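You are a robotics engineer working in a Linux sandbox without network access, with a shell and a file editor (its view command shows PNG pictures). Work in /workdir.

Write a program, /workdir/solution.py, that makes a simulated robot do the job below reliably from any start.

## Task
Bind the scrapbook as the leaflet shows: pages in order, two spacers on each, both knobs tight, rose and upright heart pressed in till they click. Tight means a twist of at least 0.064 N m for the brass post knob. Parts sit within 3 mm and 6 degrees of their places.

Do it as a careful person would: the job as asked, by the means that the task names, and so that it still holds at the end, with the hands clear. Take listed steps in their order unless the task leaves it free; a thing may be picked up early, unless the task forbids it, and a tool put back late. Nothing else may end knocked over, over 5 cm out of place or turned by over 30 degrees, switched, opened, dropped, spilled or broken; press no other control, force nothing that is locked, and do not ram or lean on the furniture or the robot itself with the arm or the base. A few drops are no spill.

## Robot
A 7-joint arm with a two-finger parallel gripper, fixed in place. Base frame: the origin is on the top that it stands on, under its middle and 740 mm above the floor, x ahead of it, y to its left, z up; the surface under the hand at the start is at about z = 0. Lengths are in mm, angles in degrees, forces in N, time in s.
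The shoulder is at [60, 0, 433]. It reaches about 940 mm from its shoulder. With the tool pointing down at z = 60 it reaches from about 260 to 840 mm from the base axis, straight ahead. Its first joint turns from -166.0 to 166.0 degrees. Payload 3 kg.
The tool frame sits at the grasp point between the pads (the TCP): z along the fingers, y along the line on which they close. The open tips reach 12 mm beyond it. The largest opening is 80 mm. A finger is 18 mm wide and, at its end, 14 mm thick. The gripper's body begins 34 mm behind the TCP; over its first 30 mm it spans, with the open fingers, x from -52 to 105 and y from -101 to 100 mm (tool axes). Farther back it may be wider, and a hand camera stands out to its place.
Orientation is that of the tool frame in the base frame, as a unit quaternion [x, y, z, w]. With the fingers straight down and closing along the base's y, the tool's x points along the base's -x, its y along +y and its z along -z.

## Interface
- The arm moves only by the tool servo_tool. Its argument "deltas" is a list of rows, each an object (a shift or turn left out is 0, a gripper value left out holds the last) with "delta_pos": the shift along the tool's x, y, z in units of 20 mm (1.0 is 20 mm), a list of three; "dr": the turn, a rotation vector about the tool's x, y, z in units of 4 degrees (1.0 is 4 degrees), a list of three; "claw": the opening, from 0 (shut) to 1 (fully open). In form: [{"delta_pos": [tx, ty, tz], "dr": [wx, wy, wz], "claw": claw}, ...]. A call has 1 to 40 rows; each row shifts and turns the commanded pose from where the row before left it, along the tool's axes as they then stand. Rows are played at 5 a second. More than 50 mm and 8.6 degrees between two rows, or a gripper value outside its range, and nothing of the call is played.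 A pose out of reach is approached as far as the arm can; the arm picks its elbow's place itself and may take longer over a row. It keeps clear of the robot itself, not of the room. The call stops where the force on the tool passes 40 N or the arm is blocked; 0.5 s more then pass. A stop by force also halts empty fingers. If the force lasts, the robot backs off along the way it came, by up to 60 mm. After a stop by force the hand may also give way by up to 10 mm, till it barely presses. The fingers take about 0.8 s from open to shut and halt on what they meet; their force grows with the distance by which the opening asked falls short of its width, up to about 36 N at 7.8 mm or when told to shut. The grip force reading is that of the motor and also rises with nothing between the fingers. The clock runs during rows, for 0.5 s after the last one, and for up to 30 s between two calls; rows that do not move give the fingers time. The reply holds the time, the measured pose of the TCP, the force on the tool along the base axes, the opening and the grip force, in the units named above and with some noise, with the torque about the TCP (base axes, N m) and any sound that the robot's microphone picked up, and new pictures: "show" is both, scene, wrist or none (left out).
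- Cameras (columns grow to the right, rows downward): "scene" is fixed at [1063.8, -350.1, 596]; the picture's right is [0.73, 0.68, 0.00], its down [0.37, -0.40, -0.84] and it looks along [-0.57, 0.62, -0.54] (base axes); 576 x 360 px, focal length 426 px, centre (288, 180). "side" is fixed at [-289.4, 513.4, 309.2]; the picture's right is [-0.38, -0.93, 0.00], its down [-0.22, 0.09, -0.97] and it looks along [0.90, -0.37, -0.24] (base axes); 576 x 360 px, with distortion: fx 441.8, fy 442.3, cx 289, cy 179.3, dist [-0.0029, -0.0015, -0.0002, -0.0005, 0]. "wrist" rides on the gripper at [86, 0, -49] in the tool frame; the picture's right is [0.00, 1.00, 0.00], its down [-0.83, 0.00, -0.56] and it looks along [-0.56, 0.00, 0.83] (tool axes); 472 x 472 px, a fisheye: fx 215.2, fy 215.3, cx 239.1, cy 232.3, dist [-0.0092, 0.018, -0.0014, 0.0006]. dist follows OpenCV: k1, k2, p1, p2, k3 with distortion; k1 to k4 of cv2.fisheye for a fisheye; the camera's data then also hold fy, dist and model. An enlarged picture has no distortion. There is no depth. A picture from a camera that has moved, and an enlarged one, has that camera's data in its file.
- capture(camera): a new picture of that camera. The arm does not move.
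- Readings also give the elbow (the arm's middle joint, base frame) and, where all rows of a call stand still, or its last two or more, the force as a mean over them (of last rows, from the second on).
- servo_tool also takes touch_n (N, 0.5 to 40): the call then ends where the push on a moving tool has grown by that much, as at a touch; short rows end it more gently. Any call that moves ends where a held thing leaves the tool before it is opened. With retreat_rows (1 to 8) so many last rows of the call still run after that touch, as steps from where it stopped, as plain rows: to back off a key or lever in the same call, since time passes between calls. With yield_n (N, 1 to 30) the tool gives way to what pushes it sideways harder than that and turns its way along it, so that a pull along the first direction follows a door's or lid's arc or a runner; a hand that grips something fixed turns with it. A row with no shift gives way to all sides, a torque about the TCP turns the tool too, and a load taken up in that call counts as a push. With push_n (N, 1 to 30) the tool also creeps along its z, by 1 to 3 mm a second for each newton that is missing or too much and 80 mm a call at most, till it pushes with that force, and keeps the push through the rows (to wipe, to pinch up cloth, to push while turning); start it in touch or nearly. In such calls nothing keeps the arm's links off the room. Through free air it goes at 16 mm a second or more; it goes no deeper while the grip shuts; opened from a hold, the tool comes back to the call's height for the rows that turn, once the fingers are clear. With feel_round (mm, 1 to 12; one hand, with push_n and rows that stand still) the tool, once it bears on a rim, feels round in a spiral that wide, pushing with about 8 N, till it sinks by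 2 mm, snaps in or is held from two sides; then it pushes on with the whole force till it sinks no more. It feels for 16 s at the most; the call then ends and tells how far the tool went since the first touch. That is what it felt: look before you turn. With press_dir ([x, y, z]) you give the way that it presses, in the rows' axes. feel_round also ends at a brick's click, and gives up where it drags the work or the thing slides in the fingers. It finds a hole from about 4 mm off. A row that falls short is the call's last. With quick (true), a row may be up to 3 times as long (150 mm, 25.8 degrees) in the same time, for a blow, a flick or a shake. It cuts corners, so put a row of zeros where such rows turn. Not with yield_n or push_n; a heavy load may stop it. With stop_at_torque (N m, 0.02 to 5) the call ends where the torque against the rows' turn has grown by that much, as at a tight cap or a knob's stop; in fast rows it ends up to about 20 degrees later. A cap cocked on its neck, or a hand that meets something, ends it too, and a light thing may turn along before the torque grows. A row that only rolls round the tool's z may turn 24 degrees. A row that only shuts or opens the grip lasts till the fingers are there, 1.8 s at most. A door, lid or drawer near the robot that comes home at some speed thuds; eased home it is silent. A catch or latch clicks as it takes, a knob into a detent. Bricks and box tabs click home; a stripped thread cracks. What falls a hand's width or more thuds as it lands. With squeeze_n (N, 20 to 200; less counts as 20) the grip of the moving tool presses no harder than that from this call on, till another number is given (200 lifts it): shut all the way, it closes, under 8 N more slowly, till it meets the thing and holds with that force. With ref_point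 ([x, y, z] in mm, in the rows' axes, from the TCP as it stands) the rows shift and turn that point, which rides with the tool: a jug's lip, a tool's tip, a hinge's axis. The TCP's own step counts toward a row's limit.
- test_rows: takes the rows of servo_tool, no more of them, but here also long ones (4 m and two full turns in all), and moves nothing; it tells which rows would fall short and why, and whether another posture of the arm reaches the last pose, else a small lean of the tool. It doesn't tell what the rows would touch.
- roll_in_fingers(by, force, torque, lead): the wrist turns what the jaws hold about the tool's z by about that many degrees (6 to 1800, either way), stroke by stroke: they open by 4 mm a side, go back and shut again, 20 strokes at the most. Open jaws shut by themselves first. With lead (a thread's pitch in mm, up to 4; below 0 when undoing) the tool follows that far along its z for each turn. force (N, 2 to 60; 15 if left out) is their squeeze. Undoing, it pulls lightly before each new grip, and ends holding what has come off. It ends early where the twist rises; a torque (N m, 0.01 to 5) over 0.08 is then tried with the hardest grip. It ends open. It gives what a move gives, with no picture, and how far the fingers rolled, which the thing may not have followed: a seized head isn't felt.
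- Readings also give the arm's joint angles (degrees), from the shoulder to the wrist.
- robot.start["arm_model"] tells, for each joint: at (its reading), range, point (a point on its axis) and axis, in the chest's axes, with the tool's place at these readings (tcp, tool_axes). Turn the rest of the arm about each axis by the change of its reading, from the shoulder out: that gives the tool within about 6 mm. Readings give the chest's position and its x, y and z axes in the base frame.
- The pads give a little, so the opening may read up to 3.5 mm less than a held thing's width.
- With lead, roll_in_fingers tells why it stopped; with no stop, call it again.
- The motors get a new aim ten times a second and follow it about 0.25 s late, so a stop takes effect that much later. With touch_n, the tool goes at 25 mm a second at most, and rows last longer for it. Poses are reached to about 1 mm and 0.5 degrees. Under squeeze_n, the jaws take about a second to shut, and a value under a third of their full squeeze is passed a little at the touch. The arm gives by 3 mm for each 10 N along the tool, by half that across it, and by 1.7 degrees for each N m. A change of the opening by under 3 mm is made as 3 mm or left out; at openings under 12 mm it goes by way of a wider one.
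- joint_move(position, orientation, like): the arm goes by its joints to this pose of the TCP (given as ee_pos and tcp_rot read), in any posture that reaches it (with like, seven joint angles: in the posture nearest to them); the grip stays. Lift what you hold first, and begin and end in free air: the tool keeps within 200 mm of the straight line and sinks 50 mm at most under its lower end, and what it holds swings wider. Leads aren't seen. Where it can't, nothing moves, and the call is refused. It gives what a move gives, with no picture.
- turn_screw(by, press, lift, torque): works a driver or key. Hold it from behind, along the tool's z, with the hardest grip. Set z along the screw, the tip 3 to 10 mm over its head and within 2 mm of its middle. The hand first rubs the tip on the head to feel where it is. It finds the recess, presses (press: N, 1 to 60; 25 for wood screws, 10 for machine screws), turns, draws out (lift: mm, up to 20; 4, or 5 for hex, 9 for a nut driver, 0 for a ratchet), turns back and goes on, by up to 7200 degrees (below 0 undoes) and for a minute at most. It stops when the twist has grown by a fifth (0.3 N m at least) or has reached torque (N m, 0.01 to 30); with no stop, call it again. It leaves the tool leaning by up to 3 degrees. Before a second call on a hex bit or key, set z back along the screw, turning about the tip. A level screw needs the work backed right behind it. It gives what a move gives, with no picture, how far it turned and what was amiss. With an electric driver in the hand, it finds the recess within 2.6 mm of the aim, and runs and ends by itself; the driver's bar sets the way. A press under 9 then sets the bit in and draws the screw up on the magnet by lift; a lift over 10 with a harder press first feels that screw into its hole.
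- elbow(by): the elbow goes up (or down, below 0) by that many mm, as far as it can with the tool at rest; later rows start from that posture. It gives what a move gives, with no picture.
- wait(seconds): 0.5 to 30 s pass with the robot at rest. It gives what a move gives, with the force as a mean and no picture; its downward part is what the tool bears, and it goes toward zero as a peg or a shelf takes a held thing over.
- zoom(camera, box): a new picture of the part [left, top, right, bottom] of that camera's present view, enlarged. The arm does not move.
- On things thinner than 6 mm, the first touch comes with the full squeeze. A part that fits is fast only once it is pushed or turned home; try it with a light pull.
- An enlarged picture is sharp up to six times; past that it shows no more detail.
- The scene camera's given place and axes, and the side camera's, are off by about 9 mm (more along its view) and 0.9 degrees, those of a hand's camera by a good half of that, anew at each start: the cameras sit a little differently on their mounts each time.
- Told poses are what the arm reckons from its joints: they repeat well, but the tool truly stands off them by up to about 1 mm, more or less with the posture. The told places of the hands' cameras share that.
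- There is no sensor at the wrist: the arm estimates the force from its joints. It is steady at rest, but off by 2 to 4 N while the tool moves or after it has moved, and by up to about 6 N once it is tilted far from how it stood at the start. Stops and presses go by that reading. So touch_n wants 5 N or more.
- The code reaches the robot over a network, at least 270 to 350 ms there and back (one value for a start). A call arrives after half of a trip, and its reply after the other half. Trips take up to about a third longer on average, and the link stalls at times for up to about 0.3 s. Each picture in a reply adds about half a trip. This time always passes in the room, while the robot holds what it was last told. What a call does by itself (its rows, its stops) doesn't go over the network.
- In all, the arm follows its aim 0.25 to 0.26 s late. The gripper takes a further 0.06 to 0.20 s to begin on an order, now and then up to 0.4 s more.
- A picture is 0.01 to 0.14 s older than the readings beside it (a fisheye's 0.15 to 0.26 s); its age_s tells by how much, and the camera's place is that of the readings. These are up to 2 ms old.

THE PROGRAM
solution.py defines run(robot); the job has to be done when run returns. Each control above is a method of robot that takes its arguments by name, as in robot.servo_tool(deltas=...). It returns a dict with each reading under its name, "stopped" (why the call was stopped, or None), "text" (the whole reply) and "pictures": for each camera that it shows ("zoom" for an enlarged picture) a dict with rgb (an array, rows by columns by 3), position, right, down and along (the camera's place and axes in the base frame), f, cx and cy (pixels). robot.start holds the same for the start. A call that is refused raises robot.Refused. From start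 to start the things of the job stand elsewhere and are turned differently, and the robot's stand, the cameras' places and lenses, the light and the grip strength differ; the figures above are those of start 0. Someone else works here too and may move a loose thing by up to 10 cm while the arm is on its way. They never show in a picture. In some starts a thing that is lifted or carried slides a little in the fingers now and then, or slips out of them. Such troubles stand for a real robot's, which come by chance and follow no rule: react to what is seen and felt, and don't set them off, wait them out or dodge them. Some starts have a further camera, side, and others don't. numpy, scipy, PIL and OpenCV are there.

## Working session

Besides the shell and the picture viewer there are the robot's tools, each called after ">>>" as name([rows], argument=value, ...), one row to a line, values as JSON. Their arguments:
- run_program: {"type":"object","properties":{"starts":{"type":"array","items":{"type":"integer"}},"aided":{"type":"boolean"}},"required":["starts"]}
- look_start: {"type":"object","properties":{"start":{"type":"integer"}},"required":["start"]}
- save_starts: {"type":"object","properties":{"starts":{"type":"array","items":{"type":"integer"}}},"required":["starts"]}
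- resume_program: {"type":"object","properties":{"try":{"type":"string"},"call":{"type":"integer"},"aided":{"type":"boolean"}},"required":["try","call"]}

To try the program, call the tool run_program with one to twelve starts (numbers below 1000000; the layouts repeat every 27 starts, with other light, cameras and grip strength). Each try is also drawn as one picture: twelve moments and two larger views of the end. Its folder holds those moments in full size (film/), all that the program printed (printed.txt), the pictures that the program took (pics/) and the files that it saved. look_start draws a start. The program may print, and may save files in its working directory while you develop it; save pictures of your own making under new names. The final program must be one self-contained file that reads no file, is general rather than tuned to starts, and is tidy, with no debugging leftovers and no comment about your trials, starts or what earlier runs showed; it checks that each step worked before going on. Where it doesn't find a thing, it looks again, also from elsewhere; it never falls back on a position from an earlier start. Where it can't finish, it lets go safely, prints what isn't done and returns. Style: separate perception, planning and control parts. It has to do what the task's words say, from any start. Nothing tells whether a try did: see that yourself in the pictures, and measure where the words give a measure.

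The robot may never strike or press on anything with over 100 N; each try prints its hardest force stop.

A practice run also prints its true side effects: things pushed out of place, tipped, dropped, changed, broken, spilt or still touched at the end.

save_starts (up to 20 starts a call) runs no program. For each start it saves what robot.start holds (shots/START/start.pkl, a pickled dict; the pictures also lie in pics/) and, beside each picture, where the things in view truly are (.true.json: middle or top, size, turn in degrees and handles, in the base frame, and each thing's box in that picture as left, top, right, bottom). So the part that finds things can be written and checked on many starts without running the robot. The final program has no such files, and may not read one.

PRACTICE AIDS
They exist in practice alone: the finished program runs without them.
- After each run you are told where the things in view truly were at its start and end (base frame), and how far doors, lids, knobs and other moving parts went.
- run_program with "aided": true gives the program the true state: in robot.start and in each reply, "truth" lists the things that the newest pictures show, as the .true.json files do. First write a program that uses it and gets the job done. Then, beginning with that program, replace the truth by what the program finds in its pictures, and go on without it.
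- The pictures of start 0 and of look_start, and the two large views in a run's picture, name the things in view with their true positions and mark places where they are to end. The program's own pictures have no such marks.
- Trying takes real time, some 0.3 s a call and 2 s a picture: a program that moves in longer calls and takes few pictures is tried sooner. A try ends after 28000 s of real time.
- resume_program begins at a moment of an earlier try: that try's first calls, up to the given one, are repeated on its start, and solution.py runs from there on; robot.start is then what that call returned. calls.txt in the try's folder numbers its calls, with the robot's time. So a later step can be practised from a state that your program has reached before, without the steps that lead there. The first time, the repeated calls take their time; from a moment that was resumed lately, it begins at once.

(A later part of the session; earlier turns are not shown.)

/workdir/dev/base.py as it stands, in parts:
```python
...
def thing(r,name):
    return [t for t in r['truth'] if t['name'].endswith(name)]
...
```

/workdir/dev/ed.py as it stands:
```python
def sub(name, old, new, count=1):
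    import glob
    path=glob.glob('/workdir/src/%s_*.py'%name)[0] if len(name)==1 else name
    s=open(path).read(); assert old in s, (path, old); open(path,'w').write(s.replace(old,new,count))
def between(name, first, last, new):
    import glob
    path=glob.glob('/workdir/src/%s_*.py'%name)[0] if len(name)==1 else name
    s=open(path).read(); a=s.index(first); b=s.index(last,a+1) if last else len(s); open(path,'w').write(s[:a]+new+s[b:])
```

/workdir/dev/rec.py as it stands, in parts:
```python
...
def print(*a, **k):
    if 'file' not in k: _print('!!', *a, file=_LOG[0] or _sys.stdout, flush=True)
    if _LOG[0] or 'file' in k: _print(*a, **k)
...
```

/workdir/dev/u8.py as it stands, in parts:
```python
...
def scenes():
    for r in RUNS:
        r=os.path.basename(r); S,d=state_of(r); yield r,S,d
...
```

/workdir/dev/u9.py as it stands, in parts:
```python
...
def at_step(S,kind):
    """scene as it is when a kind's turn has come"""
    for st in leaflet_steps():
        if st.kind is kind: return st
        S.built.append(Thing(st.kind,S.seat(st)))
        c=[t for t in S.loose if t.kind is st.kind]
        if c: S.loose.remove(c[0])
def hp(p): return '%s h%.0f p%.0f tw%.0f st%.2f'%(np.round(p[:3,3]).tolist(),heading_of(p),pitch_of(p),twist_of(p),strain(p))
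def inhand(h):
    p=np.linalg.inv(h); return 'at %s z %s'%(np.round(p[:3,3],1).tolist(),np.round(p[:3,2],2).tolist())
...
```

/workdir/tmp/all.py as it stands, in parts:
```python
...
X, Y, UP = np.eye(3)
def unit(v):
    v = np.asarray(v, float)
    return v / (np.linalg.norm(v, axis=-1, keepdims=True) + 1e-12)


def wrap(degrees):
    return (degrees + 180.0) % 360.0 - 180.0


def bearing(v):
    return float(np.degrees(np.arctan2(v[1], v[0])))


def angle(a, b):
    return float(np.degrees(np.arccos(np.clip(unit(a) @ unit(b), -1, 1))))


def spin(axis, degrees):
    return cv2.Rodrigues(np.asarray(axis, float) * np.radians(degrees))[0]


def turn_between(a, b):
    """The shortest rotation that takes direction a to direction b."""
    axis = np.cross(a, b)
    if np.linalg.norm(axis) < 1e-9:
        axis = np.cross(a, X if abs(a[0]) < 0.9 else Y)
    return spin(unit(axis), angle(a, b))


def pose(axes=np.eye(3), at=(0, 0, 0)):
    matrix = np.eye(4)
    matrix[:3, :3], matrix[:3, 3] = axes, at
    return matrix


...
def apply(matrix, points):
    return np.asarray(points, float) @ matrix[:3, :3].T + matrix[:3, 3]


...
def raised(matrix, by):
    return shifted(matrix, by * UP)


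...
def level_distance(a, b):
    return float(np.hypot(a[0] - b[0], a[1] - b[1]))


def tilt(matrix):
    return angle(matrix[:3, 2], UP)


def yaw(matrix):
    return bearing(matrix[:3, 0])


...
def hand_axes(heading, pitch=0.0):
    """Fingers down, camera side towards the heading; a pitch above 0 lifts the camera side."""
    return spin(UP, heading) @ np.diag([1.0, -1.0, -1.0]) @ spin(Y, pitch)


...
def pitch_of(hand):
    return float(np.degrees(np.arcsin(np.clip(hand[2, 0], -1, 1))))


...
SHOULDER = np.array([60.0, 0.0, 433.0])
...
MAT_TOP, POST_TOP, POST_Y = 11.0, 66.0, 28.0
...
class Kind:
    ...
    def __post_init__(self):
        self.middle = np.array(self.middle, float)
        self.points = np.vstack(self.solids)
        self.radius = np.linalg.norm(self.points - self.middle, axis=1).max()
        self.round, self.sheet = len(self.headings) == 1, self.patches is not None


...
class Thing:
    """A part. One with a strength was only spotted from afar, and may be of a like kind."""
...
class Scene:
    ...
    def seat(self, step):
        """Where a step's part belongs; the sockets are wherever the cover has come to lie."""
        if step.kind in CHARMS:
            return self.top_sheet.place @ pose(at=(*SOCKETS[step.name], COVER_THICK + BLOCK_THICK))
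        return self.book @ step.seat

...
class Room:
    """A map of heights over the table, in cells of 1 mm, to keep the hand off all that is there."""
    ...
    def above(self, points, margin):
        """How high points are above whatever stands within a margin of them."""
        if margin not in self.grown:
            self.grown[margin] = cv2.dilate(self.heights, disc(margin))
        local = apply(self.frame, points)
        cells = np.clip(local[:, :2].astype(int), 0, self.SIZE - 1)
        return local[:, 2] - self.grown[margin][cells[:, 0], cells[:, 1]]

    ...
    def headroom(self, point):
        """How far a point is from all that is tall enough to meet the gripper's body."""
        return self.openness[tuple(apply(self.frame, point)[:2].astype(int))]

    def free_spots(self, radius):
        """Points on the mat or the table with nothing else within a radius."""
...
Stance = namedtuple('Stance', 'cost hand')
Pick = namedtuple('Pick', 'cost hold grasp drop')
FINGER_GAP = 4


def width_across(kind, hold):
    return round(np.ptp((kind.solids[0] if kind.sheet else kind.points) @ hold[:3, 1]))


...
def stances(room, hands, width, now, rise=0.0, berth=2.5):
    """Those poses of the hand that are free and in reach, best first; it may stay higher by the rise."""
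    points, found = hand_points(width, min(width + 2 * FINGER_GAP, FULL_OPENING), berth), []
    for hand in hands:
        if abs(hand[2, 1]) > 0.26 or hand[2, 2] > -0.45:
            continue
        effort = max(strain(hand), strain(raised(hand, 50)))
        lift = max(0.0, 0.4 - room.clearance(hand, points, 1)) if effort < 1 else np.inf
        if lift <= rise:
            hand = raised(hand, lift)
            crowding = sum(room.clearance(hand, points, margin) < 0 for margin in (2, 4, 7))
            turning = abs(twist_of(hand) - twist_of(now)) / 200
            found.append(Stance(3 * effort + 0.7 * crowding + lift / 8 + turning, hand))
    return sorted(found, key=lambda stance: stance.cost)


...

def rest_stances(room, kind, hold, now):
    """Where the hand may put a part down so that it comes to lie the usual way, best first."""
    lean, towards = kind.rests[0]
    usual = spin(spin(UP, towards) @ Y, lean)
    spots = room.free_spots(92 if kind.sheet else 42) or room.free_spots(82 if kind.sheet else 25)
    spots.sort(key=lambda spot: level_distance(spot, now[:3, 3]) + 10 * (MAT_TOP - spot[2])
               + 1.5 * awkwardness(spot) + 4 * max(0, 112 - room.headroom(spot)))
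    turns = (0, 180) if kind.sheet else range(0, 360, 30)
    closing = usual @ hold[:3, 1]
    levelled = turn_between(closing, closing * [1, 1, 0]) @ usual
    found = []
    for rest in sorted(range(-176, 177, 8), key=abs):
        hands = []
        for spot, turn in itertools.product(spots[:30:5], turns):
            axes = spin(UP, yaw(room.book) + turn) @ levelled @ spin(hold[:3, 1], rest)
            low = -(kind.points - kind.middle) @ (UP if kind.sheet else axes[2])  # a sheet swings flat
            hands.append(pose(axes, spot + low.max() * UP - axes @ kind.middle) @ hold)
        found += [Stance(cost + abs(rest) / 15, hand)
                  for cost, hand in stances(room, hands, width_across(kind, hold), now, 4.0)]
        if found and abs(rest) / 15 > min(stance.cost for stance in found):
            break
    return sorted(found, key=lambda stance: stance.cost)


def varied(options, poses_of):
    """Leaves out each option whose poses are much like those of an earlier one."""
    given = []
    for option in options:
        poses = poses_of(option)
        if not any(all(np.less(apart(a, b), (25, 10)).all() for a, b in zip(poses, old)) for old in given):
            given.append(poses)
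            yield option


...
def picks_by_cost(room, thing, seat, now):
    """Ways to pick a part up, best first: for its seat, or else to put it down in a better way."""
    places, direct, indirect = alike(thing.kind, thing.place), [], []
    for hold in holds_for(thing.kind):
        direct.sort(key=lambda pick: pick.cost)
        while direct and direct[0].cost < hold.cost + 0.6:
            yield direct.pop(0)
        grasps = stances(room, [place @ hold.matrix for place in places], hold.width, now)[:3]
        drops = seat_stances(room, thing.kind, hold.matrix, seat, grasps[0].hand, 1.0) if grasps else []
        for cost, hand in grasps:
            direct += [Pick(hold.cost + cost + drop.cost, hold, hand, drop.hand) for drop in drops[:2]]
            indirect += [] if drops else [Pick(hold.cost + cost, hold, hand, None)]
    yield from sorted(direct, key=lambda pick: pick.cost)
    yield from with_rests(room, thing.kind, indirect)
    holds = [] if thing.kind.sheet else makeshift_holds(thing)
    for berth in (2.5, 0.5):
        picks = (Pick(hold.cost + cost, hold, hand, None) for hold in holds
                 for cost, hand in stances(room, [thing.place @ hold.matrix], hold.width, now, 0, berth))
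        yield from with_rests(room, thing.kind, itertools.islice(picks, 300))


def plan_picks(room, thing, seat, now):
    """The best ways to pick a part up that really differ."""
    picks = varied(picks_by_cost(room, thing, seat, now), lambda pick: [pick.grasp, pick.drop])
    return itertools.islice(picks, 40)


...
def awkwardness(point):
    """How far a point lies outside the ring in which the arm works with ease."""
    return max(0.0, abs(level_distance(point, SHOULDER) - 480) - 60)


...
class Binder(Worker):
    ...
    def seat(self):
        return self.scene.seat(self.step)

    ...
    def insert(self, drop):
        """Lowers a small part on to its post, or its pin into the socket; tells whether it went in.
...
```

```bash
cd /workdir; cat src/g_arm.py; cat dev/lib.py; cat dev/u8.py dev/u9.py; cat dev/x3.py dev/x7.py
```

```text
# ======================================================================================
# Control
# ======================================================================================

class Arm:
    """Moves the hand, works the gripper and takes pictures."""

    MOST_ROWS = 40
    GIVE = 0.35  # mm for each N of push

    def __init__(self, robot):
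        self.robot, self.reading = robot, robot.start
        picture = robot.start['pictures']['wrist']
        self.mount = Mount(picture)
        self.offset = np.zeros(3)  # from the told place of the TCP to that which the camera implies
        self.aim = self.view_of(picture).hand  # the commanded pose
        self.clicked = False

    def note(self, reply):
        self.reading = reply
        self.clicked |= any(line.startswith('heard') and ('snap' in line or 'click' in line)
                            for line in reply['text'].splitlines())

    @property
    def hand(self):
        return shifted(hand_pose(self.reading), self.offset)

    @property
    def width(self):
        return self.reading['width']

    def view_of(self, picture):
        view = View(picture, self.mount, self.width)
        self.offset = view.hand[:3, 3] - self.reading['ee_pos']
        return view

    def capture(self):
        return self.view_of(self.robot.capture(camera='wrist')['pictures']['wrist'])

    def zoom(self, point, radius):
        """An enlarged picture of what lies within a radius of a point."""
        camera, size = self.mount.camera(self.hand), self.mount.lens['rgb'].shape[0]
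        half = np.clip(radius / np.linalg.norm(point - camera[:3, 3]) * self.mount.lens['f'], 40, 130)
        middle = np.clip(to_pixels(self.mount.lens, camera, point), half, size - half)
        corners = [int(round(value)) for value in (*(middle - half), *(middle + half))]
        return self.view_of(self.robot.zoom(camera='wrist', box=corners)['pictures']['zoom'])

    def rows(self, poses):
        steps = [np.linalg.inv(a) @ b for a, b in zip([self.aim, *poses], poses)]
        return [{'delta_pos': (step[:3, 3] / 20).tolist(),
                 'dr': (Rotation.from_matrix(step[:3, :3]).as_rotvec(degrees=True) / 4).tolist()}
                for step in steps]

    def reaches(self, poses):
        """Whether the arm can follow the poses from where it is."""
        kept = np.unique(np.linspace(0, len(poses) - 1, self.MOST_ROWS).round().astype(int))
        try:
            reply = self.robot.test_rows(deltas=self.rows([poses[index] for index in kept]))
        except self.robot.Refused:
            return False
        return 'every row is in reach' in reply['text']

    def follow(self, poses, opening=None, **guards):
        """Plays the poses and a moment's rest; tells whether the hand got to the last of them."""
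        poses = [*poses, poses[-1]]
        for first in range(0, len(poses), self.MOST_ROWS):
            part = poses[first:first + self.MOST_ROWS]
            rows = self.rows(part)
            if opening is not None:
                rows[0]['claw'] = min(1.0, opening / FULL_OPENING)
            self.note(self.robot.servo_tool(deltas=rows, **guards))
            distance, turn = apart(self.hand, part[-1])
            self.aim = self.hand if self.reading['stopped'] or distance > 2.5 or turn > 2 else part[-1]
            if self.reading['stopped'] or distance > 12 or turn > 5:
                return False
        return True

    def jump(self, goal):
        """Goes to a pose by the joints, in whatever posture reaches it."""
        try:
            self.note(self.robot.joint_move(
                position=(goal[:3, 3] - self.offset).tolist(),
                orientation=Rotation.from_matrix(goal[:3, :3]).as_quat().tolist()))
        except self.robot.Refused as refusal:
            raise Trouble('a pose is out of reach') from refusal
        self.aim = self.hand

    def settle(self, goal, tolerance=0.35):
        """Nudges the hand till it is measured to be at a pose near by, or meets something."""
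        for _ in range(4):
            distance, turn = apart(self.hand, goal)
            if distance < tolerance and turn < 0.3:
                break
            if distance > 8 or turn > 5:
                raise Trouble('the hand is not where it was sent')
            if not self.follow([moved(self.aim, twist_between(self.hand, goal) * 0.85)], touch_n=8):
                return
        self.aim = goal

    def lower(self, goal, touch, slow=10.0, pace=2.5):
        """Goes straight to a pose, the last stretch slowly; tells whether nothing was in the way."""
        way = goal[:3, 3] - self.aim[:3, 3]
        near = shifted(goal, -unit(way) * min(slow, np.linalg.norm(way)))
        return self.follow(line(self.aim, near, 20, 4) + line(near, goal, pace, 4), touch_n=touch)

    def reach(self, goal, tolerance=0.35, slow=0.0):
        """Goes straight down to a pose and settles there; tells whether nothing was in the way."""
        if self.lower(goal, 8, slow, 3) or self.hand[2, 3] < goal[2, 3] + 1.5:
            self.settle(goal, tolerance)
        return apart(self.hand, goal)[0] < 1.8

    def lift(self, by):
        top = raised(self.aim, by)
        clear = raised(self.aim, min(by, 8))
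        return self.follow(line(self.aim, clear, 4, 4) + line(clear, top, 20, 4))

    def set_opening(self, opening, **guards):
        self.follow([self.aim], opening, **guards)

    def push(self, force, **guards):
        """Pushes straight down with a force, from where the hand is."""
        self.note(self.robot.servo_tool(deltas=[{'delta_pos': [0, 0, 0]}] * 8, push_n=force,
                                        press_dir=(-self.aim[2, :3]).tolist(), **guards))
        self.aim = raised(self.hand, -force * self.GIVE)

    def roll(self, by, torque):
        """Screws what is between the fingers on or off; tells whether the twist rose to the torque."""
        self.note(self.robot.roll_in_fingers(by=by, force=15, torque=torque, lead=float(np.sign(by))))
        self.aim = self.hand
        return 'rose to the torque' in (self.reading['stopped'] or '')
import sys,glob,os
sys.path.insert(0,'/workdir/dev')
from data import *
_src=''.join(open(f).read() for f in sorted(glob.glob('/workdir/src/*.py')))
open('/workdir/tmp/all.py','w').write(_src)
exec(compile(_src,'/workdir/tmp/all.py','exec'))
def rgb(t):
    l,g,r=np.moveaxis(t,-1,0); R=l+(g+2*r)/3
    return np.clip(np.exp(np.stack([R,R-r,R-r-g],-1))-14,0,255).astype(np.uint8)
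def views_of(run):
    L=load(run); m=Mount(L[0][2]['pictures']['wrist']); out=[]; w=80
    for i,(n,k,r) in enumerate(L):
        if not isinstance(r,dict): continue
        w=r.get('width',w)
        if n!='start' and r.get('pictures'):
            v=View(list(r['pictures'].values())[0],m,w); v.n=i; v.reply=r; out.append(v)
    return m,out,L

def old(name,m):
    d=pickle.load(open('/workdir/runs/%s.pkl'%name,'rb')); v=View(d['pic'],m,d['st'].get('width',80)); v.truth=d.get('truth'); return v
def mount4():
    m=Mount(pickle.load(open('/workdir/shots/4/start.pkl','rb'))['pictures']['wrist'])
    m.error=pose(Rotation.from_rotvec([0.5,0.19,-0.03],degrees=True).as_matrix(),[-0.5,-1.75,8.3]); return m
def draw(view,shape,place,scale=1,im=None,colour=(0,255,255),text=None):
    im=cv2.resize(view.lens['rgb'],None,fx=scale,fy=scale,interpolation=cv2.INTER_CUBIC) if im is None else im
    P=apply(place,shape.edges_seen_from(apply(np.linalg.inv(place),view.eye))[:,:3]); P=P[view.sees(P)]
    for u,v in view.pixels(P)*scale:
        cv2.circle(im,(int(u*16-8),int(v*16-8)),12,colour,-1,cv2.LINE_AA,4)
    if text: cv2.putText(im,text,(3,14),0,.45,(255,255,0))
    return im
def brief(p):
    return '%s tilt %.1f yaw %.1f'%(np.round(p[:3,3],1),tilt(p),yaw(p))
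def family_report(fam,P,V,reach=1.0):
  for n,rows in fam.items():
    sh=rows if isinstance(rows,Shape) else Shape([rows])
    Ps=P if isinstance(P,list) else [P]*len(V)
    fs=[find_edges(sh,p,v,reach) for p,v in zip(Ps,V)]
    f=np.vstack(fs); ac=np.vstack([a[:,3:6]@p[:3,:3] for a,p in zip(fs,Ps)])
    out=[]
    for name,sel in (('+x',ac[:,0]>0),('-x',ac[:,0]<0),('+y',ac[:,1]>0),('-y',ac[:,1]<0)):
        out.append(sel*ac[:,0 if 'x' in name else 1])
    A=np.c_[np.array(out).T,ac[:,2]]
    st=solve(A,f[:,6],f[:,7],0.2,np.eye(5)*1,np.zeros(5)); r=f[:,6]-A@st
    print('%8s'%n,'d(+x,-x,+y,-y,z)',st,'res',np.median(abs(r)).round(2),'distinct',f[:,7].mean().round(2))
import json
def truth_of(start):
    out={}
    for f in sorted(glob.glob('/workdir/shots/%d/pics/*.true.json'%start)):
        d=json.load(open(f)); d=d['things'] if isinstance(d,dict) and 'things' in d else d
        for t in d:
            if 'centre' in t: out[(t['name'],tuple(t['centre']))]=t
    return list(out.values())
def tri(V,px):
    A=np.zeros((3,3)); b=np.zeros(3)
    for v,p in zip(V,px):
        if p is None: continue
        r=v.rays(p); M=np.eye(3)-np.outer(r,r); A+=M; b+=M@v.eye
    return np.linalg.solve(A,b)
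def flat(v,frame,xr,yr,res=20,grid=2,gain=True):
    xs,ys=np.meshgrid(np.arange(*xr,1/res),np.arange(yr[1],yr[0],-1/res))
    im=rgb(v.tones_at(apply(frame,np.dstack([xs,ys,0*xs]))))
    if gain: im=np.clip((im/255.)**0.7*300,0,255).astype(np.uint8)
    for x in np.arange(np.ceil(xr[0]/grid)*grid,xr[1],grid):
        cv2.putText(im,'%g'%x,(int((x-xr[0])*res),10),0,.35,(0,255,255))
        for y in np.arange(np.ceil(yr[0]/grid)*grid,yr[1],grid):
            cv2.circle(im,(int((x-xr[0])*res),int((yr[1]-y)*res)),1,(0,255,255),-1); cv2.putText(im,'%g'%y,(0,int((yr[1]-y)*res)),0,.35,(0,255,255))
    return im
import re
KINDS={k.name:k for k in SHEETS+SMALL_PARTS+[BACK_COVER]}
def state_of(run,n=None):
    fs=sorted(glob.glob('/workdir/runs/%s/state_*.pkl'%run),key=lambda f:int(f.split('_')[-1][:-4]))
    fs=[f for f in fs if n is None or int(f.split('_')[-1][:-4])<=n]
    d=pickle.load(open(fs[-1],'rb')); S=Scene(d['book']); S.leaflet=d['leaflet']
    def un(T):
        out=[]
        for k,p,s,t in T: out.append(Thing(KINDS[k],p,s)); out[-1].tries=t
        return out
    S.loose,S.built=un(d['loose']),S.built+un([q for q in d['built'] if q[0]!='back cover']); return S,d
_cache={}
def view_at(run,n):
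    """the picture of call n"""
    if run not in _cache:
        _cache.clear(); L=load(run); m=Mount(state_of(run)[1]['lens']); m.error=state_of(run)[1]['error']; _cache[run]=L,m
    L,m=_cache[run]
    w=[r['width'] for _,_,r in L[:n+1] if isinstance(r,dict) and 'width' in r][-1]
    v=View(list(L[n][2]['pictures'].values())[-1],m,w); v.n=n; return v
def events(run,prefix):
    """(line, numbers of the picture calls before it, step)"""
    out=[]; P=[]; step=''
    for l in open('/workdir/runs/%s/log.txt'%run):
        m=re.match(r'  #(\d+) w\d+ (zoom|capture)',l)
        if m: P.append(int(m.group(1)))
        if '======== ' in l: step=l.split('======== ')[1].split(' (')[0]
        if l.startswith(prefix): out.append((l.strip(),P[-8:],step))
    return out
def bright(im,scale=1,g=0.6):
    im=cv2.resize(im,None,fx=scale,fy=scale,interpolation=cv2.INTER_CUBIC)/255.; im=np.clip(im,0,1)**g
    return np.clip(im/np.percentile(im,99.5)*255,0,255).astype(np.uint8)
def held_place(line,v,group='expected'):
    m=re.match(r'< measure_hold part at (\[.*?\]) z-axis (\[.*?\]) ([\d.]+) \(expected part at (\[.*?\]) z-axis (\[.*?\])\)',line)
    a,za,s,b,zb=map(eval,m.groups())
    if group=='expected': a,za=b,zb
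    z=np.sin(np.radians(za)); z=np.r_[z,-np.sqrt(1-z@z)]
    return v.hand@pose(turn_between(-UP,z)@np.diag([1.,-1,-1]),a)
from lib import *
import time
RUNS=sorted(glob.glob('/workdir/runs/021_start*')+glob.glob('/workdir/runs/022_start*'),key=lambda r:int(r.split('start')[1]))
def scenes():
    for r in RUNS:
        r=os.path.basename(r); S,d=state_of(r); yield r,S,d
if __name__=='__main__':
    for r,S,d in scenes():
        inv=np.linalg.inv(S.book)
        print(r,'book',brief(S.book))
        print('   ','; '.join('%s %s %s'%(t.kind.name[:6],np.round(apply(inv,t.middle)).astype(int).tolist(),'r%.1f'%t.strength if t.rough else 't%.0f'%tilt(t.place)) for t in S.loose if t.kind in (HEART,ROSE,KNOB)))
from u8 import *
def at_step(S,kind):
    """scene as it is when a kind's turn has come"""
    for st in leaflet_steps():
        if st.kind is kind: return st
        S.built.append(Thing(st.kind,S.seat(st)))
        c=[t for t in S.loose if t.kind is st.kind]
        if c: S.loose.remove(c[0])
def hp(p): return '%s h%.0f p%.0f tw%.0f st%.2f'%(np.round(p[:3,3]).tolist(),heading_of(p),pitch_of(p),twist_of(p),strain(p))
def inhand(h):
    p=np.linalg.inv(h); return 'at %s z %s'%(np.round(p[:3,3],1).tolist(),np.round(p[:3,2],2).tolist())
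if __name__=='__main__':
  kind=KINDS[sys.argv[1]]; only=[int(a) for a in sys.argv[2:]]
  for r,S,d in scenes():
    if only and int(r.split('start')[1]) not in only: continue
    st=at_step(S,kind)
    for t in [t for t in S.loose if t.kind is kind and not t.rough]:
        S.loose.remove(t); room=Room(S); S.loose.append(t); t0=time.time()
        now=pose(hand_axes(bearing(S.book[:3,3])+225),S.book[:3,3]+150*UP)
        P=list(itertools.islice(plan_picks(room,t,S.seat(st),now),6))
        if not P: print(r,'NONE',np.round(apply(np.linalg.inv(S.book),t.middle)),'t%.0f'%tilt(t.place),'%.0fs'%(time.time()-t0)); continue
        p=P[0]; end=p.drop@np.linalg.inv(p.hold.matrix); direct=level_distance(end[:3,3],S.seat(st)[:3,3])<3
        print(r,'n%d'%len(P),'direct' if direct else '%s tilt %.0f at %s'%('MAKESHIFT' if p.hold.makeshift else 'INDIRECT',tilt(end),np.round(apply(np.linalg.inv(S.book),end[:3,3]))),'cost %.1f'%p.cost,'t%.0f'%tilt(t.place),'w%d'%p.hold.width,inhand(p.hold.matrix),'|',hp(p.grasp),'%.0fs'%(time.time()-t0))
def _run(robot):
    w,steps=resumed(robot,'/workdir/runs/014_start0/state_648.pkl')
    w.survey()
    ins=Binder.insert
    def off(self,drop,attempt):
        return ins(self,shifted(drop,2.5*spin(UP,heading_of(drop))[:,0]),attempt)
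    Binder.insert=off
    for st in steps: w.do(st)
    w.withdraw()
def _run(robot):
    w = Binder(robot); steps = {s.kind: s for s in leaflet_steps()}; w.step = steps[PAGES[0]]
    Scene.seat = lambda self, st: self.book @ st.seat
    def count(): return ' '.join('%s %d' % (k.name[:6], sum(t.kind is k for t in w.scene.loose)) for k in SHEETS + SMALL_PARTS)
    def trial(kind):
        w.step = steps[kind]; _snap(w, w.step); say('========', kind.name, '(trial)'); upset = False
        for n in range(7):
            try:
                if upset: w.recover()
                upset = False
                if w.fetch(kind, w.seat):
                    ok = bool(seat_stances(w.room, kind, w.hold, w.seat, w.arm.aim))
                    w.put_down()
                    if ok: return print(kind.name, 'ready after', n + 1)
            except Trouble as t:
                print(kind.name, t); upset = True
        print(kind.name, 'FAILED')
    try:
        w.find_board(); w.survey(); print(count()); w.survey(); print(count())
        trial(HEART)
        for t in [t for t in w.scene.loose if t.kind.sheet and level_distance(t.middle, SHOULDER) > 800][:1]:
            trial(t.kind)
        _snap(w, w.step)
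    except Trouble as t: print('Stopped', t)
    w.withdraw()
```

```bash
cd /workdir; cat dev/ed.py; cat > /tmp/e1.py <<'EOF'
import sys; sys.path.insert(0,'/workdir/dev')
from ed import *
between('f','def rest_stances(','def varied(','''def usual_axes(kind, hold):
    """How a held part is best let go: the usual way up, as far as both fingers can stay level."""
    lean, towards = kind.rests[0]
    usual = spin(spin(UP, towards) @ Y, lean)
    closing = usual @ hold[:3, 1]
    return turn_between(closing, closing * [1, 1, 0]) @ usual, abs(angle(closing, UP) - 90)


def shortfall(kind, hold):
    """By about how many degrees the hand, close over the table, fails to turn a part the usual way up."""
    axes, aslant = usual_axes(kind, hold)
    hand = axes @ hold[:3, :3]
    return max(0, abs(wrap(bearing((-hand[2, 2], hand[2, 0])) - 15)) - 40) + aslant / 2


def rest_stances(room, kind, hold, now):
    """Where the hand may put a part down so that it comes to lie the usual way, best first."""
    spots = room.free_spots(92 if kind.sheet else 42) or room.free_spots(82 if kind.sheet else 25)
    spots.sort(key=lambda spot: level_distance(spot, now[:3, 3]) + 10 * (MAT_TOP - spot[2])
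               + 1.5 * awkwardness(spot) + 4 * max(0, 112 - room.headroom(spot)))
    turns = (0, 180) if kind.sheet else range(0, 360, 30)
    far_off = shortfall(kind, hold) > 30  # it has to be tipped over an edge, so each degree counts
    rise, weight = (11.0, 0.3) if far_off else (4.0, 0.07)
    usual, found = usual_axes(kind, hold)[0], []
    for rest in sorted(range(-176, 177, 4 if far_off else 8), key=abs):
        tipped = usual @ spin(hold[:3, 1], rest)
        if found and weight * abs(rest) > min(stance.cost for stance in found):
            break
        if (tipped @ hold[:3, 2])[2] > STEEPEST:
            continue
        low = -(kind.points - kind.middle) @ (UP if kind.sheet else tipped[2])  # a sheet swings flat
        hands = []
        for spot, turn in itertools.product(spots[:30:5], turns):
            axes = spin(UP, yaw(room.book) + turn) @ tipped
            hands.append(pose(axes, spot + low.max() * UP - axes @ kind.middle) @ hold)
        found += [Stance(cost + weight * abs(rest), hand)
                  for cost, hand in stances(room, hands, width_across(kind, hold), now, rise)]
    return sorted(found, key=lambda stance: stance.cost)


''')
sub('f','hand[2, 2] > -0.45:','hand[2, 2] > STEEPEST:')
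sub('f','FINGER_GAP = 4\n','FINGER_GAP = 4\nSTEEPEST = -np.cos(np.radians(63))  # the upward part of the fingers\' way when they lean the most\n')
sub('f','''            indirect += [] if drops else [Pick(hold.cost + cost, hold, hand, None)]
''','''            if not drops:
                unturned = 0.3 * shortfall(thing.kind, hold.matrix)
                indirect.append(Pick(hold.cost + cost + unturned, hold, hand, None))
''')
EOF
python /tmp/e1.py
cat > dev/u20.py <<'EOF'
from u9 import *
# flips: part lying in a bad way on an open spot
def report(room,t,seat,now):
    t0=time.time(); P=list(itertools.islice(plan_picks(room,t,seat,now),3))
    if not P: return 'NONE'
    p=P[0]; end=p.drop@np.linalg.inv(p.hold.matrix); direct=level_distance(end[:3,3],seat[:3,3])<3
    low=apply(end,t.kind.points)[:,2].min()
    return ('direct' if direct else '%s tilt %.0f->%.0f low %.0f'%('MAKESHIFT' if p.hold.makeshift else 'INDIRECT',tilt(t.place),tilt(end),low))+' cost %.1f w%d %s | %s | %s %.0fs'%(p.cost,p.hold.width,inhand(p.hold.matrix),hp(p.grasp),hp(p.drop),time.time()-t0)
if __name__=='__main__':
  rng=np.random.default_rng(int(sys.argv[3]) if len(sys.argv)>3 else 0)
  kind=KINDS[sys.argv[1]]; lean,towards=eval(sys.argv[2])
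  for r,S,d in list(scenes())[::2]:
    st=at_step(S,kind); S.loose=[t for t in S.loose if t.kind is not kind]; room=Room(S)
    spots=room.free_spots(30); spots=[s for s in spots if 300<level_distance(s,SHOULDER)<750]; spot=spots[rng.integers(len(spots))]
    axes=spin(UP,rng.uniform(0,360))@spin(spin(UP,towards)@Y,lean)
    place=pose(axes,spot-(kind.points@axes[2]).min()*UP)
    now=pose(hand_axes(bearing(S.book[:3,3])+225),S.book[:3,3]+150*UP)
    print(r[4:],'r%.0f'%level_distance(spot,SHOULDER),report(room,Thing(kind,place),S.seat(st),now))
EOF
cd dev; python u20.py heart 180,0 & python u20.py knob 180,0 > /tmp/k.txt; wait; cat /tmp/k.txt
```

```text
def sub(name, old, new, count=1):
    import glob
    path=glob.glob('/workdir/src/%s_*.py'%name)[0] if len(name)==1 else name
    s=open(path).read(); assert old in s, (path, old); open(path,'w').write(s.replace(old,new,count))
def between(name, first, last, new):
    import glob
    path=glob.glob('/workdir/src/%s_*.py'%name)[0] if len(name)==1 else name
    s=open(path).read(); a=s.index(first); b=s.index(last,a+1) if last else len(s); open(path,'w').write(s[:a]+new+s[b:])
start1 r603 INDIRECT tilt 180->105 low 6 cost 27.9 w24 at [6.1, 0.0, 5.5] z [0.42, 0.0, 0.91] | [659.0, -32.0, 15.0] h7 p-25 tw369 st0.14 | [540.0, -69.0, 16.0] h-150 p50 tw209 st0.00 2s
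start5 r672 INDIRECT tilt 180->105 low 7 cost 27.1 w24 at [6.1, 0.0, 5.5] z [0.42, 0.0, 0.91] | [731.0, -22.0, 16.0] h-75 p-25 tw294 st0.00 | [616.0, -101.0, 17.0] h-60 p50 tw296 st0.00 1s
start7 r336 INDIRECT tilt 180->121 low 20 cost 35.1 w24 at [7.5, 0.0, 5.8] z [0.12, -0.0, 0.99] | [246.0, 286.0, 25.0] h-157 p-7 tw143 st0.33 | [230.0, 354.0, 29.0] h-30 p51 tw244 st0.00 1s
start10 r351 INDIRECT tilt 180->117 low 20 cost 33.1 w24 at [1.5, 0.0, 5.8] z [0.12, -0.0, 0.99] | [275.0, 279.0, 24.0] h-121 p-7 tw187 st0.38 | [292.0, 307.0, 34.0] h-60 p55 tw228 st0.00 1s
start12 r353 INDIRECT tilt 180->117 low 21 cost 33.1 w24 at [1.5, 0.0, 5.8] z [0.12, -0.0, 0.99] | [409.0, -55.0, 25.0] h173 p-7 tw182 st0.37 | [365.0, -79.0, 34.0] h105 p55 tw140 st0.00 1s
start14 r363 INDIRECT tilt 180->109 low 8 cost 29.1 w24 at [6.5, 0.0, 5.6] z [0.34, 0.0, 0.94] | [423.0, -36.0, 16.0] h106 p-20 tw100 st0.00 | [460.0, -63.0, 18.0] h60 p50 tw93 st0.00 1s
start16 r734 INDIRECT tilt 180->105 low 7 cost 27.1 w24 at [6.1, 0.0, 5.5] z [0.42, 0.0, 0.91] | [585.0, 517.0, 16.0] h-156 p-25 tw156 st0.00 | [435.0, 338.0, 17.0] h-135 p50 tw182 st0.00 1s
start18 r701 INDIRECT tilt 180->109 low 8 cost 31.6 w24 at [6.5, 0.0, 5.6] z [0.34, 0.0, 0.94] | [25.0, -696.0, 15.0] h-89 p-20 tw363 st0.82 | [47.0, -537.0, 18.0] h90 p50 tw181 st0.00 1s
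start1 r603 INDIRECT tilt 180->104 low 1 cost 37.1 w22 at [0.8, -0.0, 9.8] z [0.42, -0.0, 0.91] | [659.0, -33.0, 16.0] h-143 p-25 tw226 st0.00 | [537.0, -75.0, 18.0] h-180 p51 tw187 st0.00 7s
start5 r673 INDIRECT tilt 180->104 low 2 cost 37.1 w22 at [0.8, -0.0, 9.8] z [0.42, -0.0, 0.91] | [729.0, -49.0, 17.0] h-135 p-25 tw235 st0.00 | [603.0, -84.0, 18.0] h-120 p51 tw235 st0.00 5s
start7 r336 INDIRECT tilt 180->100 low 17 cost 37.3 w22 at [0.8, -0.0, 9.8] z [0.42, -0.0, 0.91] | [243.0, 281.0, 27.0] h-37 p-25 tw281 st0.00 | [277.0, 370.0, 34.0] h-0 p55 tw277 st0.00 4s
start10 r351 INDIRECT tilt 180->92 low 21 cost 36.5 w22 at [1.0, -0.0, 9.7] z [0.52, -0.0, 0.86] | [271.0, 280.0, 27.0] h149 p-31 tw78 st0.28 | [293.0, 305.0, 36.0] h-60 p57 tw227 st0.00 5s
start12 r371 INDIRECT tilt 180->92 low 20 cost 36.9 w22 at [1.0, -0.0, 11.2] z [0.52, -0.0, 0.86] | [421.0, -74.0, 28.0] h-127 p-31 tw261 st0.00 | [388.0, -3.0, 36.0] h-45 p57 tw284 st0.06 5s
start14 r362 INDIRECT tilt 180->104 low 2 cost 37.3 w22 at [0.8, -0.0, 9.8] z [0.42, -0.0, 0.91] | [421.0, -13.0, 17.0] h-104 p-25 tw272 st0.00 | [428.0, -53.0, 18.0] h-180 p51 tw186 st0.00 3s
start16 r735 INDIRECT tilt 180->100 low 13 cost 37.2 w22 at [0.8, -0.0, 9.8] z [0.42, -0.0, 0.91] | [611.0, 482.0, 17.0] h-126 p-25 tw194 st0.00 | [622.0, 320.0, 29.0] h-45 p55 tw270 st0.00 4s
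start18 r701 INDIRECT tilt 180->104 low 1 cost 37.1 w22 at [0.8, -0.0, 9.8] z [0.42, -0.0, 0.91] | [23.0, -698.0, 17.0] h136 p-25 tw235 st0.00 | [47.0, -531.0, 18.0] h90 p51 tw181 st0.00 6s
```

```bash
cd /workdir; cat > /tmp/e1.py <<'EOF'
import sys; sys.path.insert(0,'/workdir/dev')
from ed import *
between('f','def usual_axes(','def rest_stances(','''def usual_axes(kind, hold):
    """How a held part is best let go: the usual way up, as far as both fingers can stay level."""
    closing = kind.usual @ hold[:3, 1]
    return turn_between(closing, closing * [1, 1, 0]) @ kind.usual


def shortfall(kind, hold):
    """By about how many degrees the hand, close over the table, fails to turn a part the usual way up."""
    hand = usual_axes(kind, hold) @ hold[:3, :3]
    pitch = np.clip(wrap(bearing((-hand[2, 2], hand[2, 0])) - 15) + 15, -25, 55)
    return angle(hold[:3, :3] @ hand_axes(0, pitch)[2], kind.usual[2])


''')
sub('f','usual_axes(kind, hold)[0], []','usual_axes(kind, hold), []')
sub('b','''        self.round, self.sheet =''','''        self.usual = spin(spin(UP, self.rests[0][1]) @ Y, self.rests[0][0])
        self.round, self.sheet =''')
EOF
python /tmp/e1.py
cat > dev/u21.py <<'EOF'
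from u20 import *
def settle(kind,axes,com):
    d=-axes[2]; P=kind.points-com
    h=lambda d:(P@d).max()
    for _ in range(400):
        a=unit(np.cross(d,X if abs(d[0])<.9 else Y)); b=np.cross(d,a)
        C=[unit(d+0.02*(np.cos(t)*a+np.sin(t)*b)) for t in np.arange(0,6.28,0.1)]
        best=min(C,key=h)
        if h(best)>h(d)-1e-3: break
        d=best
    return turn_between(axes@d,-UP)@axes
rng=np.random.default_rng(int(sys.argv[3]) if len(sys.argv)>3 else 0)
kind=KINDS[sys.argv[1]]; lean,towards=eval(sys.argv[2]); com=np.array({'heart':(0,0.4,3.55),'knob':(0,0,-0.3),'rose':(0,0,5),'spacer':(0,0,0)}[kind.name])
for r,S,d in list(scenes()):
    st=at_step(S,kind); S.loose=[t for t in S.loose if t.kind is not kind]; room=Room(S)
    spots=room.free_spots(30); spots=[s for s in spots if 300<level_distance(s,SHOULDER)<750]; spot=spots[rng.integers(len(spots))]
    axes=spin(UP,rng.uniform(0,360))@spin(spin(UP,towards)@Y,lean); out=[]
    now=pose(hand_axes(bearing(S.book[:3,3])+225),S.book[:3,3]+150*UP); t0=time.time()
    for n in range(7):
        place=pose(axes,spot-(kind.points@axes[2]).min()*UP)
        p=next(iter(plan_picks(room,Thing(kind,place),S.seat(st),now)),None)
        out.append('r%.0f t%.0f'%(level_distance(spot,SHOULDER),tilt(place)))
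        if p is None: out.append('NONE'); break
        end=p.drop@np.linalg.inv(p.hold.matrix)
        if level_distance(end[:3,3],S.seat(st)[:3,3])<3: out.append('direct %.1f p%.0f p%.0f'%(p.cost,pitch_of(p.grasp),pitch_of(p.drop))); break
        out.append('(%s%.0f,%.0f)>%.0f'%('M' if p.hold.makeshift else '',pitch_of(p.grasp),pitch_of(p.drop),tilt(end)))
        axes=settle(kind,end[:3,:3],com); spot=end[:3,3].copy(); spot[2]=spot[2]-room.above(spot[None],1)[0]; now=raised(p.drop,25)
    print(r[4:],' '.join(out),'%.0fs'%(time.time()-t0),flush=True)
EOF
cd dev; python u21.py heart 180,0 & python u21.py knob 180,0 > /tmp/k.txt; wait; cat /tmp/k.txt
```

```text
start1 r603 t180 (-25,50)>105 r479 t89 direct 10.1 p43 p-46 2s
start4 r392 t180 (-25,50)>105 r438 t89 (1,48)>42 r439 t45 direct 3.9 p-8 p37 2s
start5 r709 t180 (-25,49)>105 r625 t89 (1,49)>42 r482 t45 direct 2.7 p25 p-20 2s
start6 r350 t180 (-7,55)>117 r383 t180 (-25,50)>105 r383 t89 (34,-14)>42 r464 t45 direct 4.1 p8 p-37 4s
start7 r729 t180 (-25,54)>101 r634 t90 direct 7.6 p44 p-46 1s
start8 r715 t180 (-25,54)>101 r648 t90 direct 6.9 p44 p-46 2s
start10 r323 t180 (-7,55)>117 r377 t180 (-31,52)>97 r426 t89 (-16,32)>42 r442 t45 direct 3.4 p25 p-20 4s
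start11 r684 t180 (-25,50)>105 r511 t89 direct 10.7 p43 p-46 2s
start12 r356 t180 (-25,55)>100 r376 t90 (-17,32)>42 r318 t45 direct 3.3 p25 p-20 2s
start13 r598 t180 (-25,50)>105 r515 t89 (-16,31)>42 r428 t45 direct 4.4 p-8 p37 2s
start14 r608 t180 (-25,50)>105 r523 t89 direct 10.3 p43 p-46 2s
start15 r634 t180 (-31,52)>97 r539 t89 (-16,32)>42 r519 t45 direct 2.0 p-20 p25 2s
start16 r735 t180 (-14,53)>113 r695 t89 (-16,32)>42 r673 t45 direct 2.6 p-14 p31 1s
start17 r552 t180 (-31,52)>97 r492 t89 (-16,32)>42 r492 t45 direct 3.8 p-14 p31 1s
start18 r319 t180 (-7,55)>117 r348 t180 (-25,53)>101 r330 t90 direct 8.7 p44 p-46 2s
start19 r436 t180 (-25,50)>105 r396 t89 (-16,32)>42 r472 t45 direct 3.3 p38 p-7 1s
start1 r603 t180 (-25,51)>104 r474 t88 (-15,49)>24 r475 t0 direct 0.0 p0 p0 9s
start4 r395 t180 (-25,51)>104 r395 t88 (-31,39)>16 r366 t0 direct 0.0 p0 p0 7s
start5 r709 t180 (-25,55)>100 r686 t88 (-24,48)>16 r679 t0 direct 0.1 p0 p0 8s
start6 r350 t180 (-31,57)>92 r385 t88 (-24,48)>16 r375 t0 direct 0.3 p0 p0 7s
start7 r729 t180 (-25,55)>100 r636 t88 (-24,48)>16 r559 t0 direct 0.2 p0 p0 5s
start8 r715 t180 (-25,55)>100 r649 t88 (-24,48)>16 r537 t0 direct 0.2 p0 p0 4s
start10 r323 t180 (-25,55)>100 r375 t88 (-33,47)>8 r395 t0 direct 0.1 p0 p0 4s
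start11 r684 t180 (-25,55)>100 r641 t88 (-24,48)>16 r577 t0 direct 0.3 p0 p0 4s
start12 r356 t180 (-25,51)>104 r368 t88 (-33,47)>8 r367 t0 direct 0.1 p0 p0 3s
start13 r598 t180 (-25,51)>104 r464 t88 (-15,49)>24 r465 t0 direct 0.0 p0 p0 4s
start14 r605 t180 (-25,51)>104 r494 t88 (-24,48)>16 r455 t0 direct 0.0 p0 p0 4s
start15 r627 t180 (-31,57)>92 r627 t88 (-23,40)>24 r536 t0 direct 0.0 p0 p0 3s
start16 r727 t180 (-25,55)>100 r671 t88 (-24,48)>16 r516 t0 direct 0.2 p0 p0 3s
start17 r552 t180 (-31,57)>92 r620 t88 (-15,49)>24 r579 t0 direct 0.3 p0 p0 3s
start18 r319 t180 (-31,53)>96 r332 t88 (51,-21)>16 r421 t0 direct 0.0 p-0 p0 5s
start19 r436 t180 (-25,55)>100 r397 t88 (-24,48)>16 r489 t0 direct 0.0 p0 p0 4s
```

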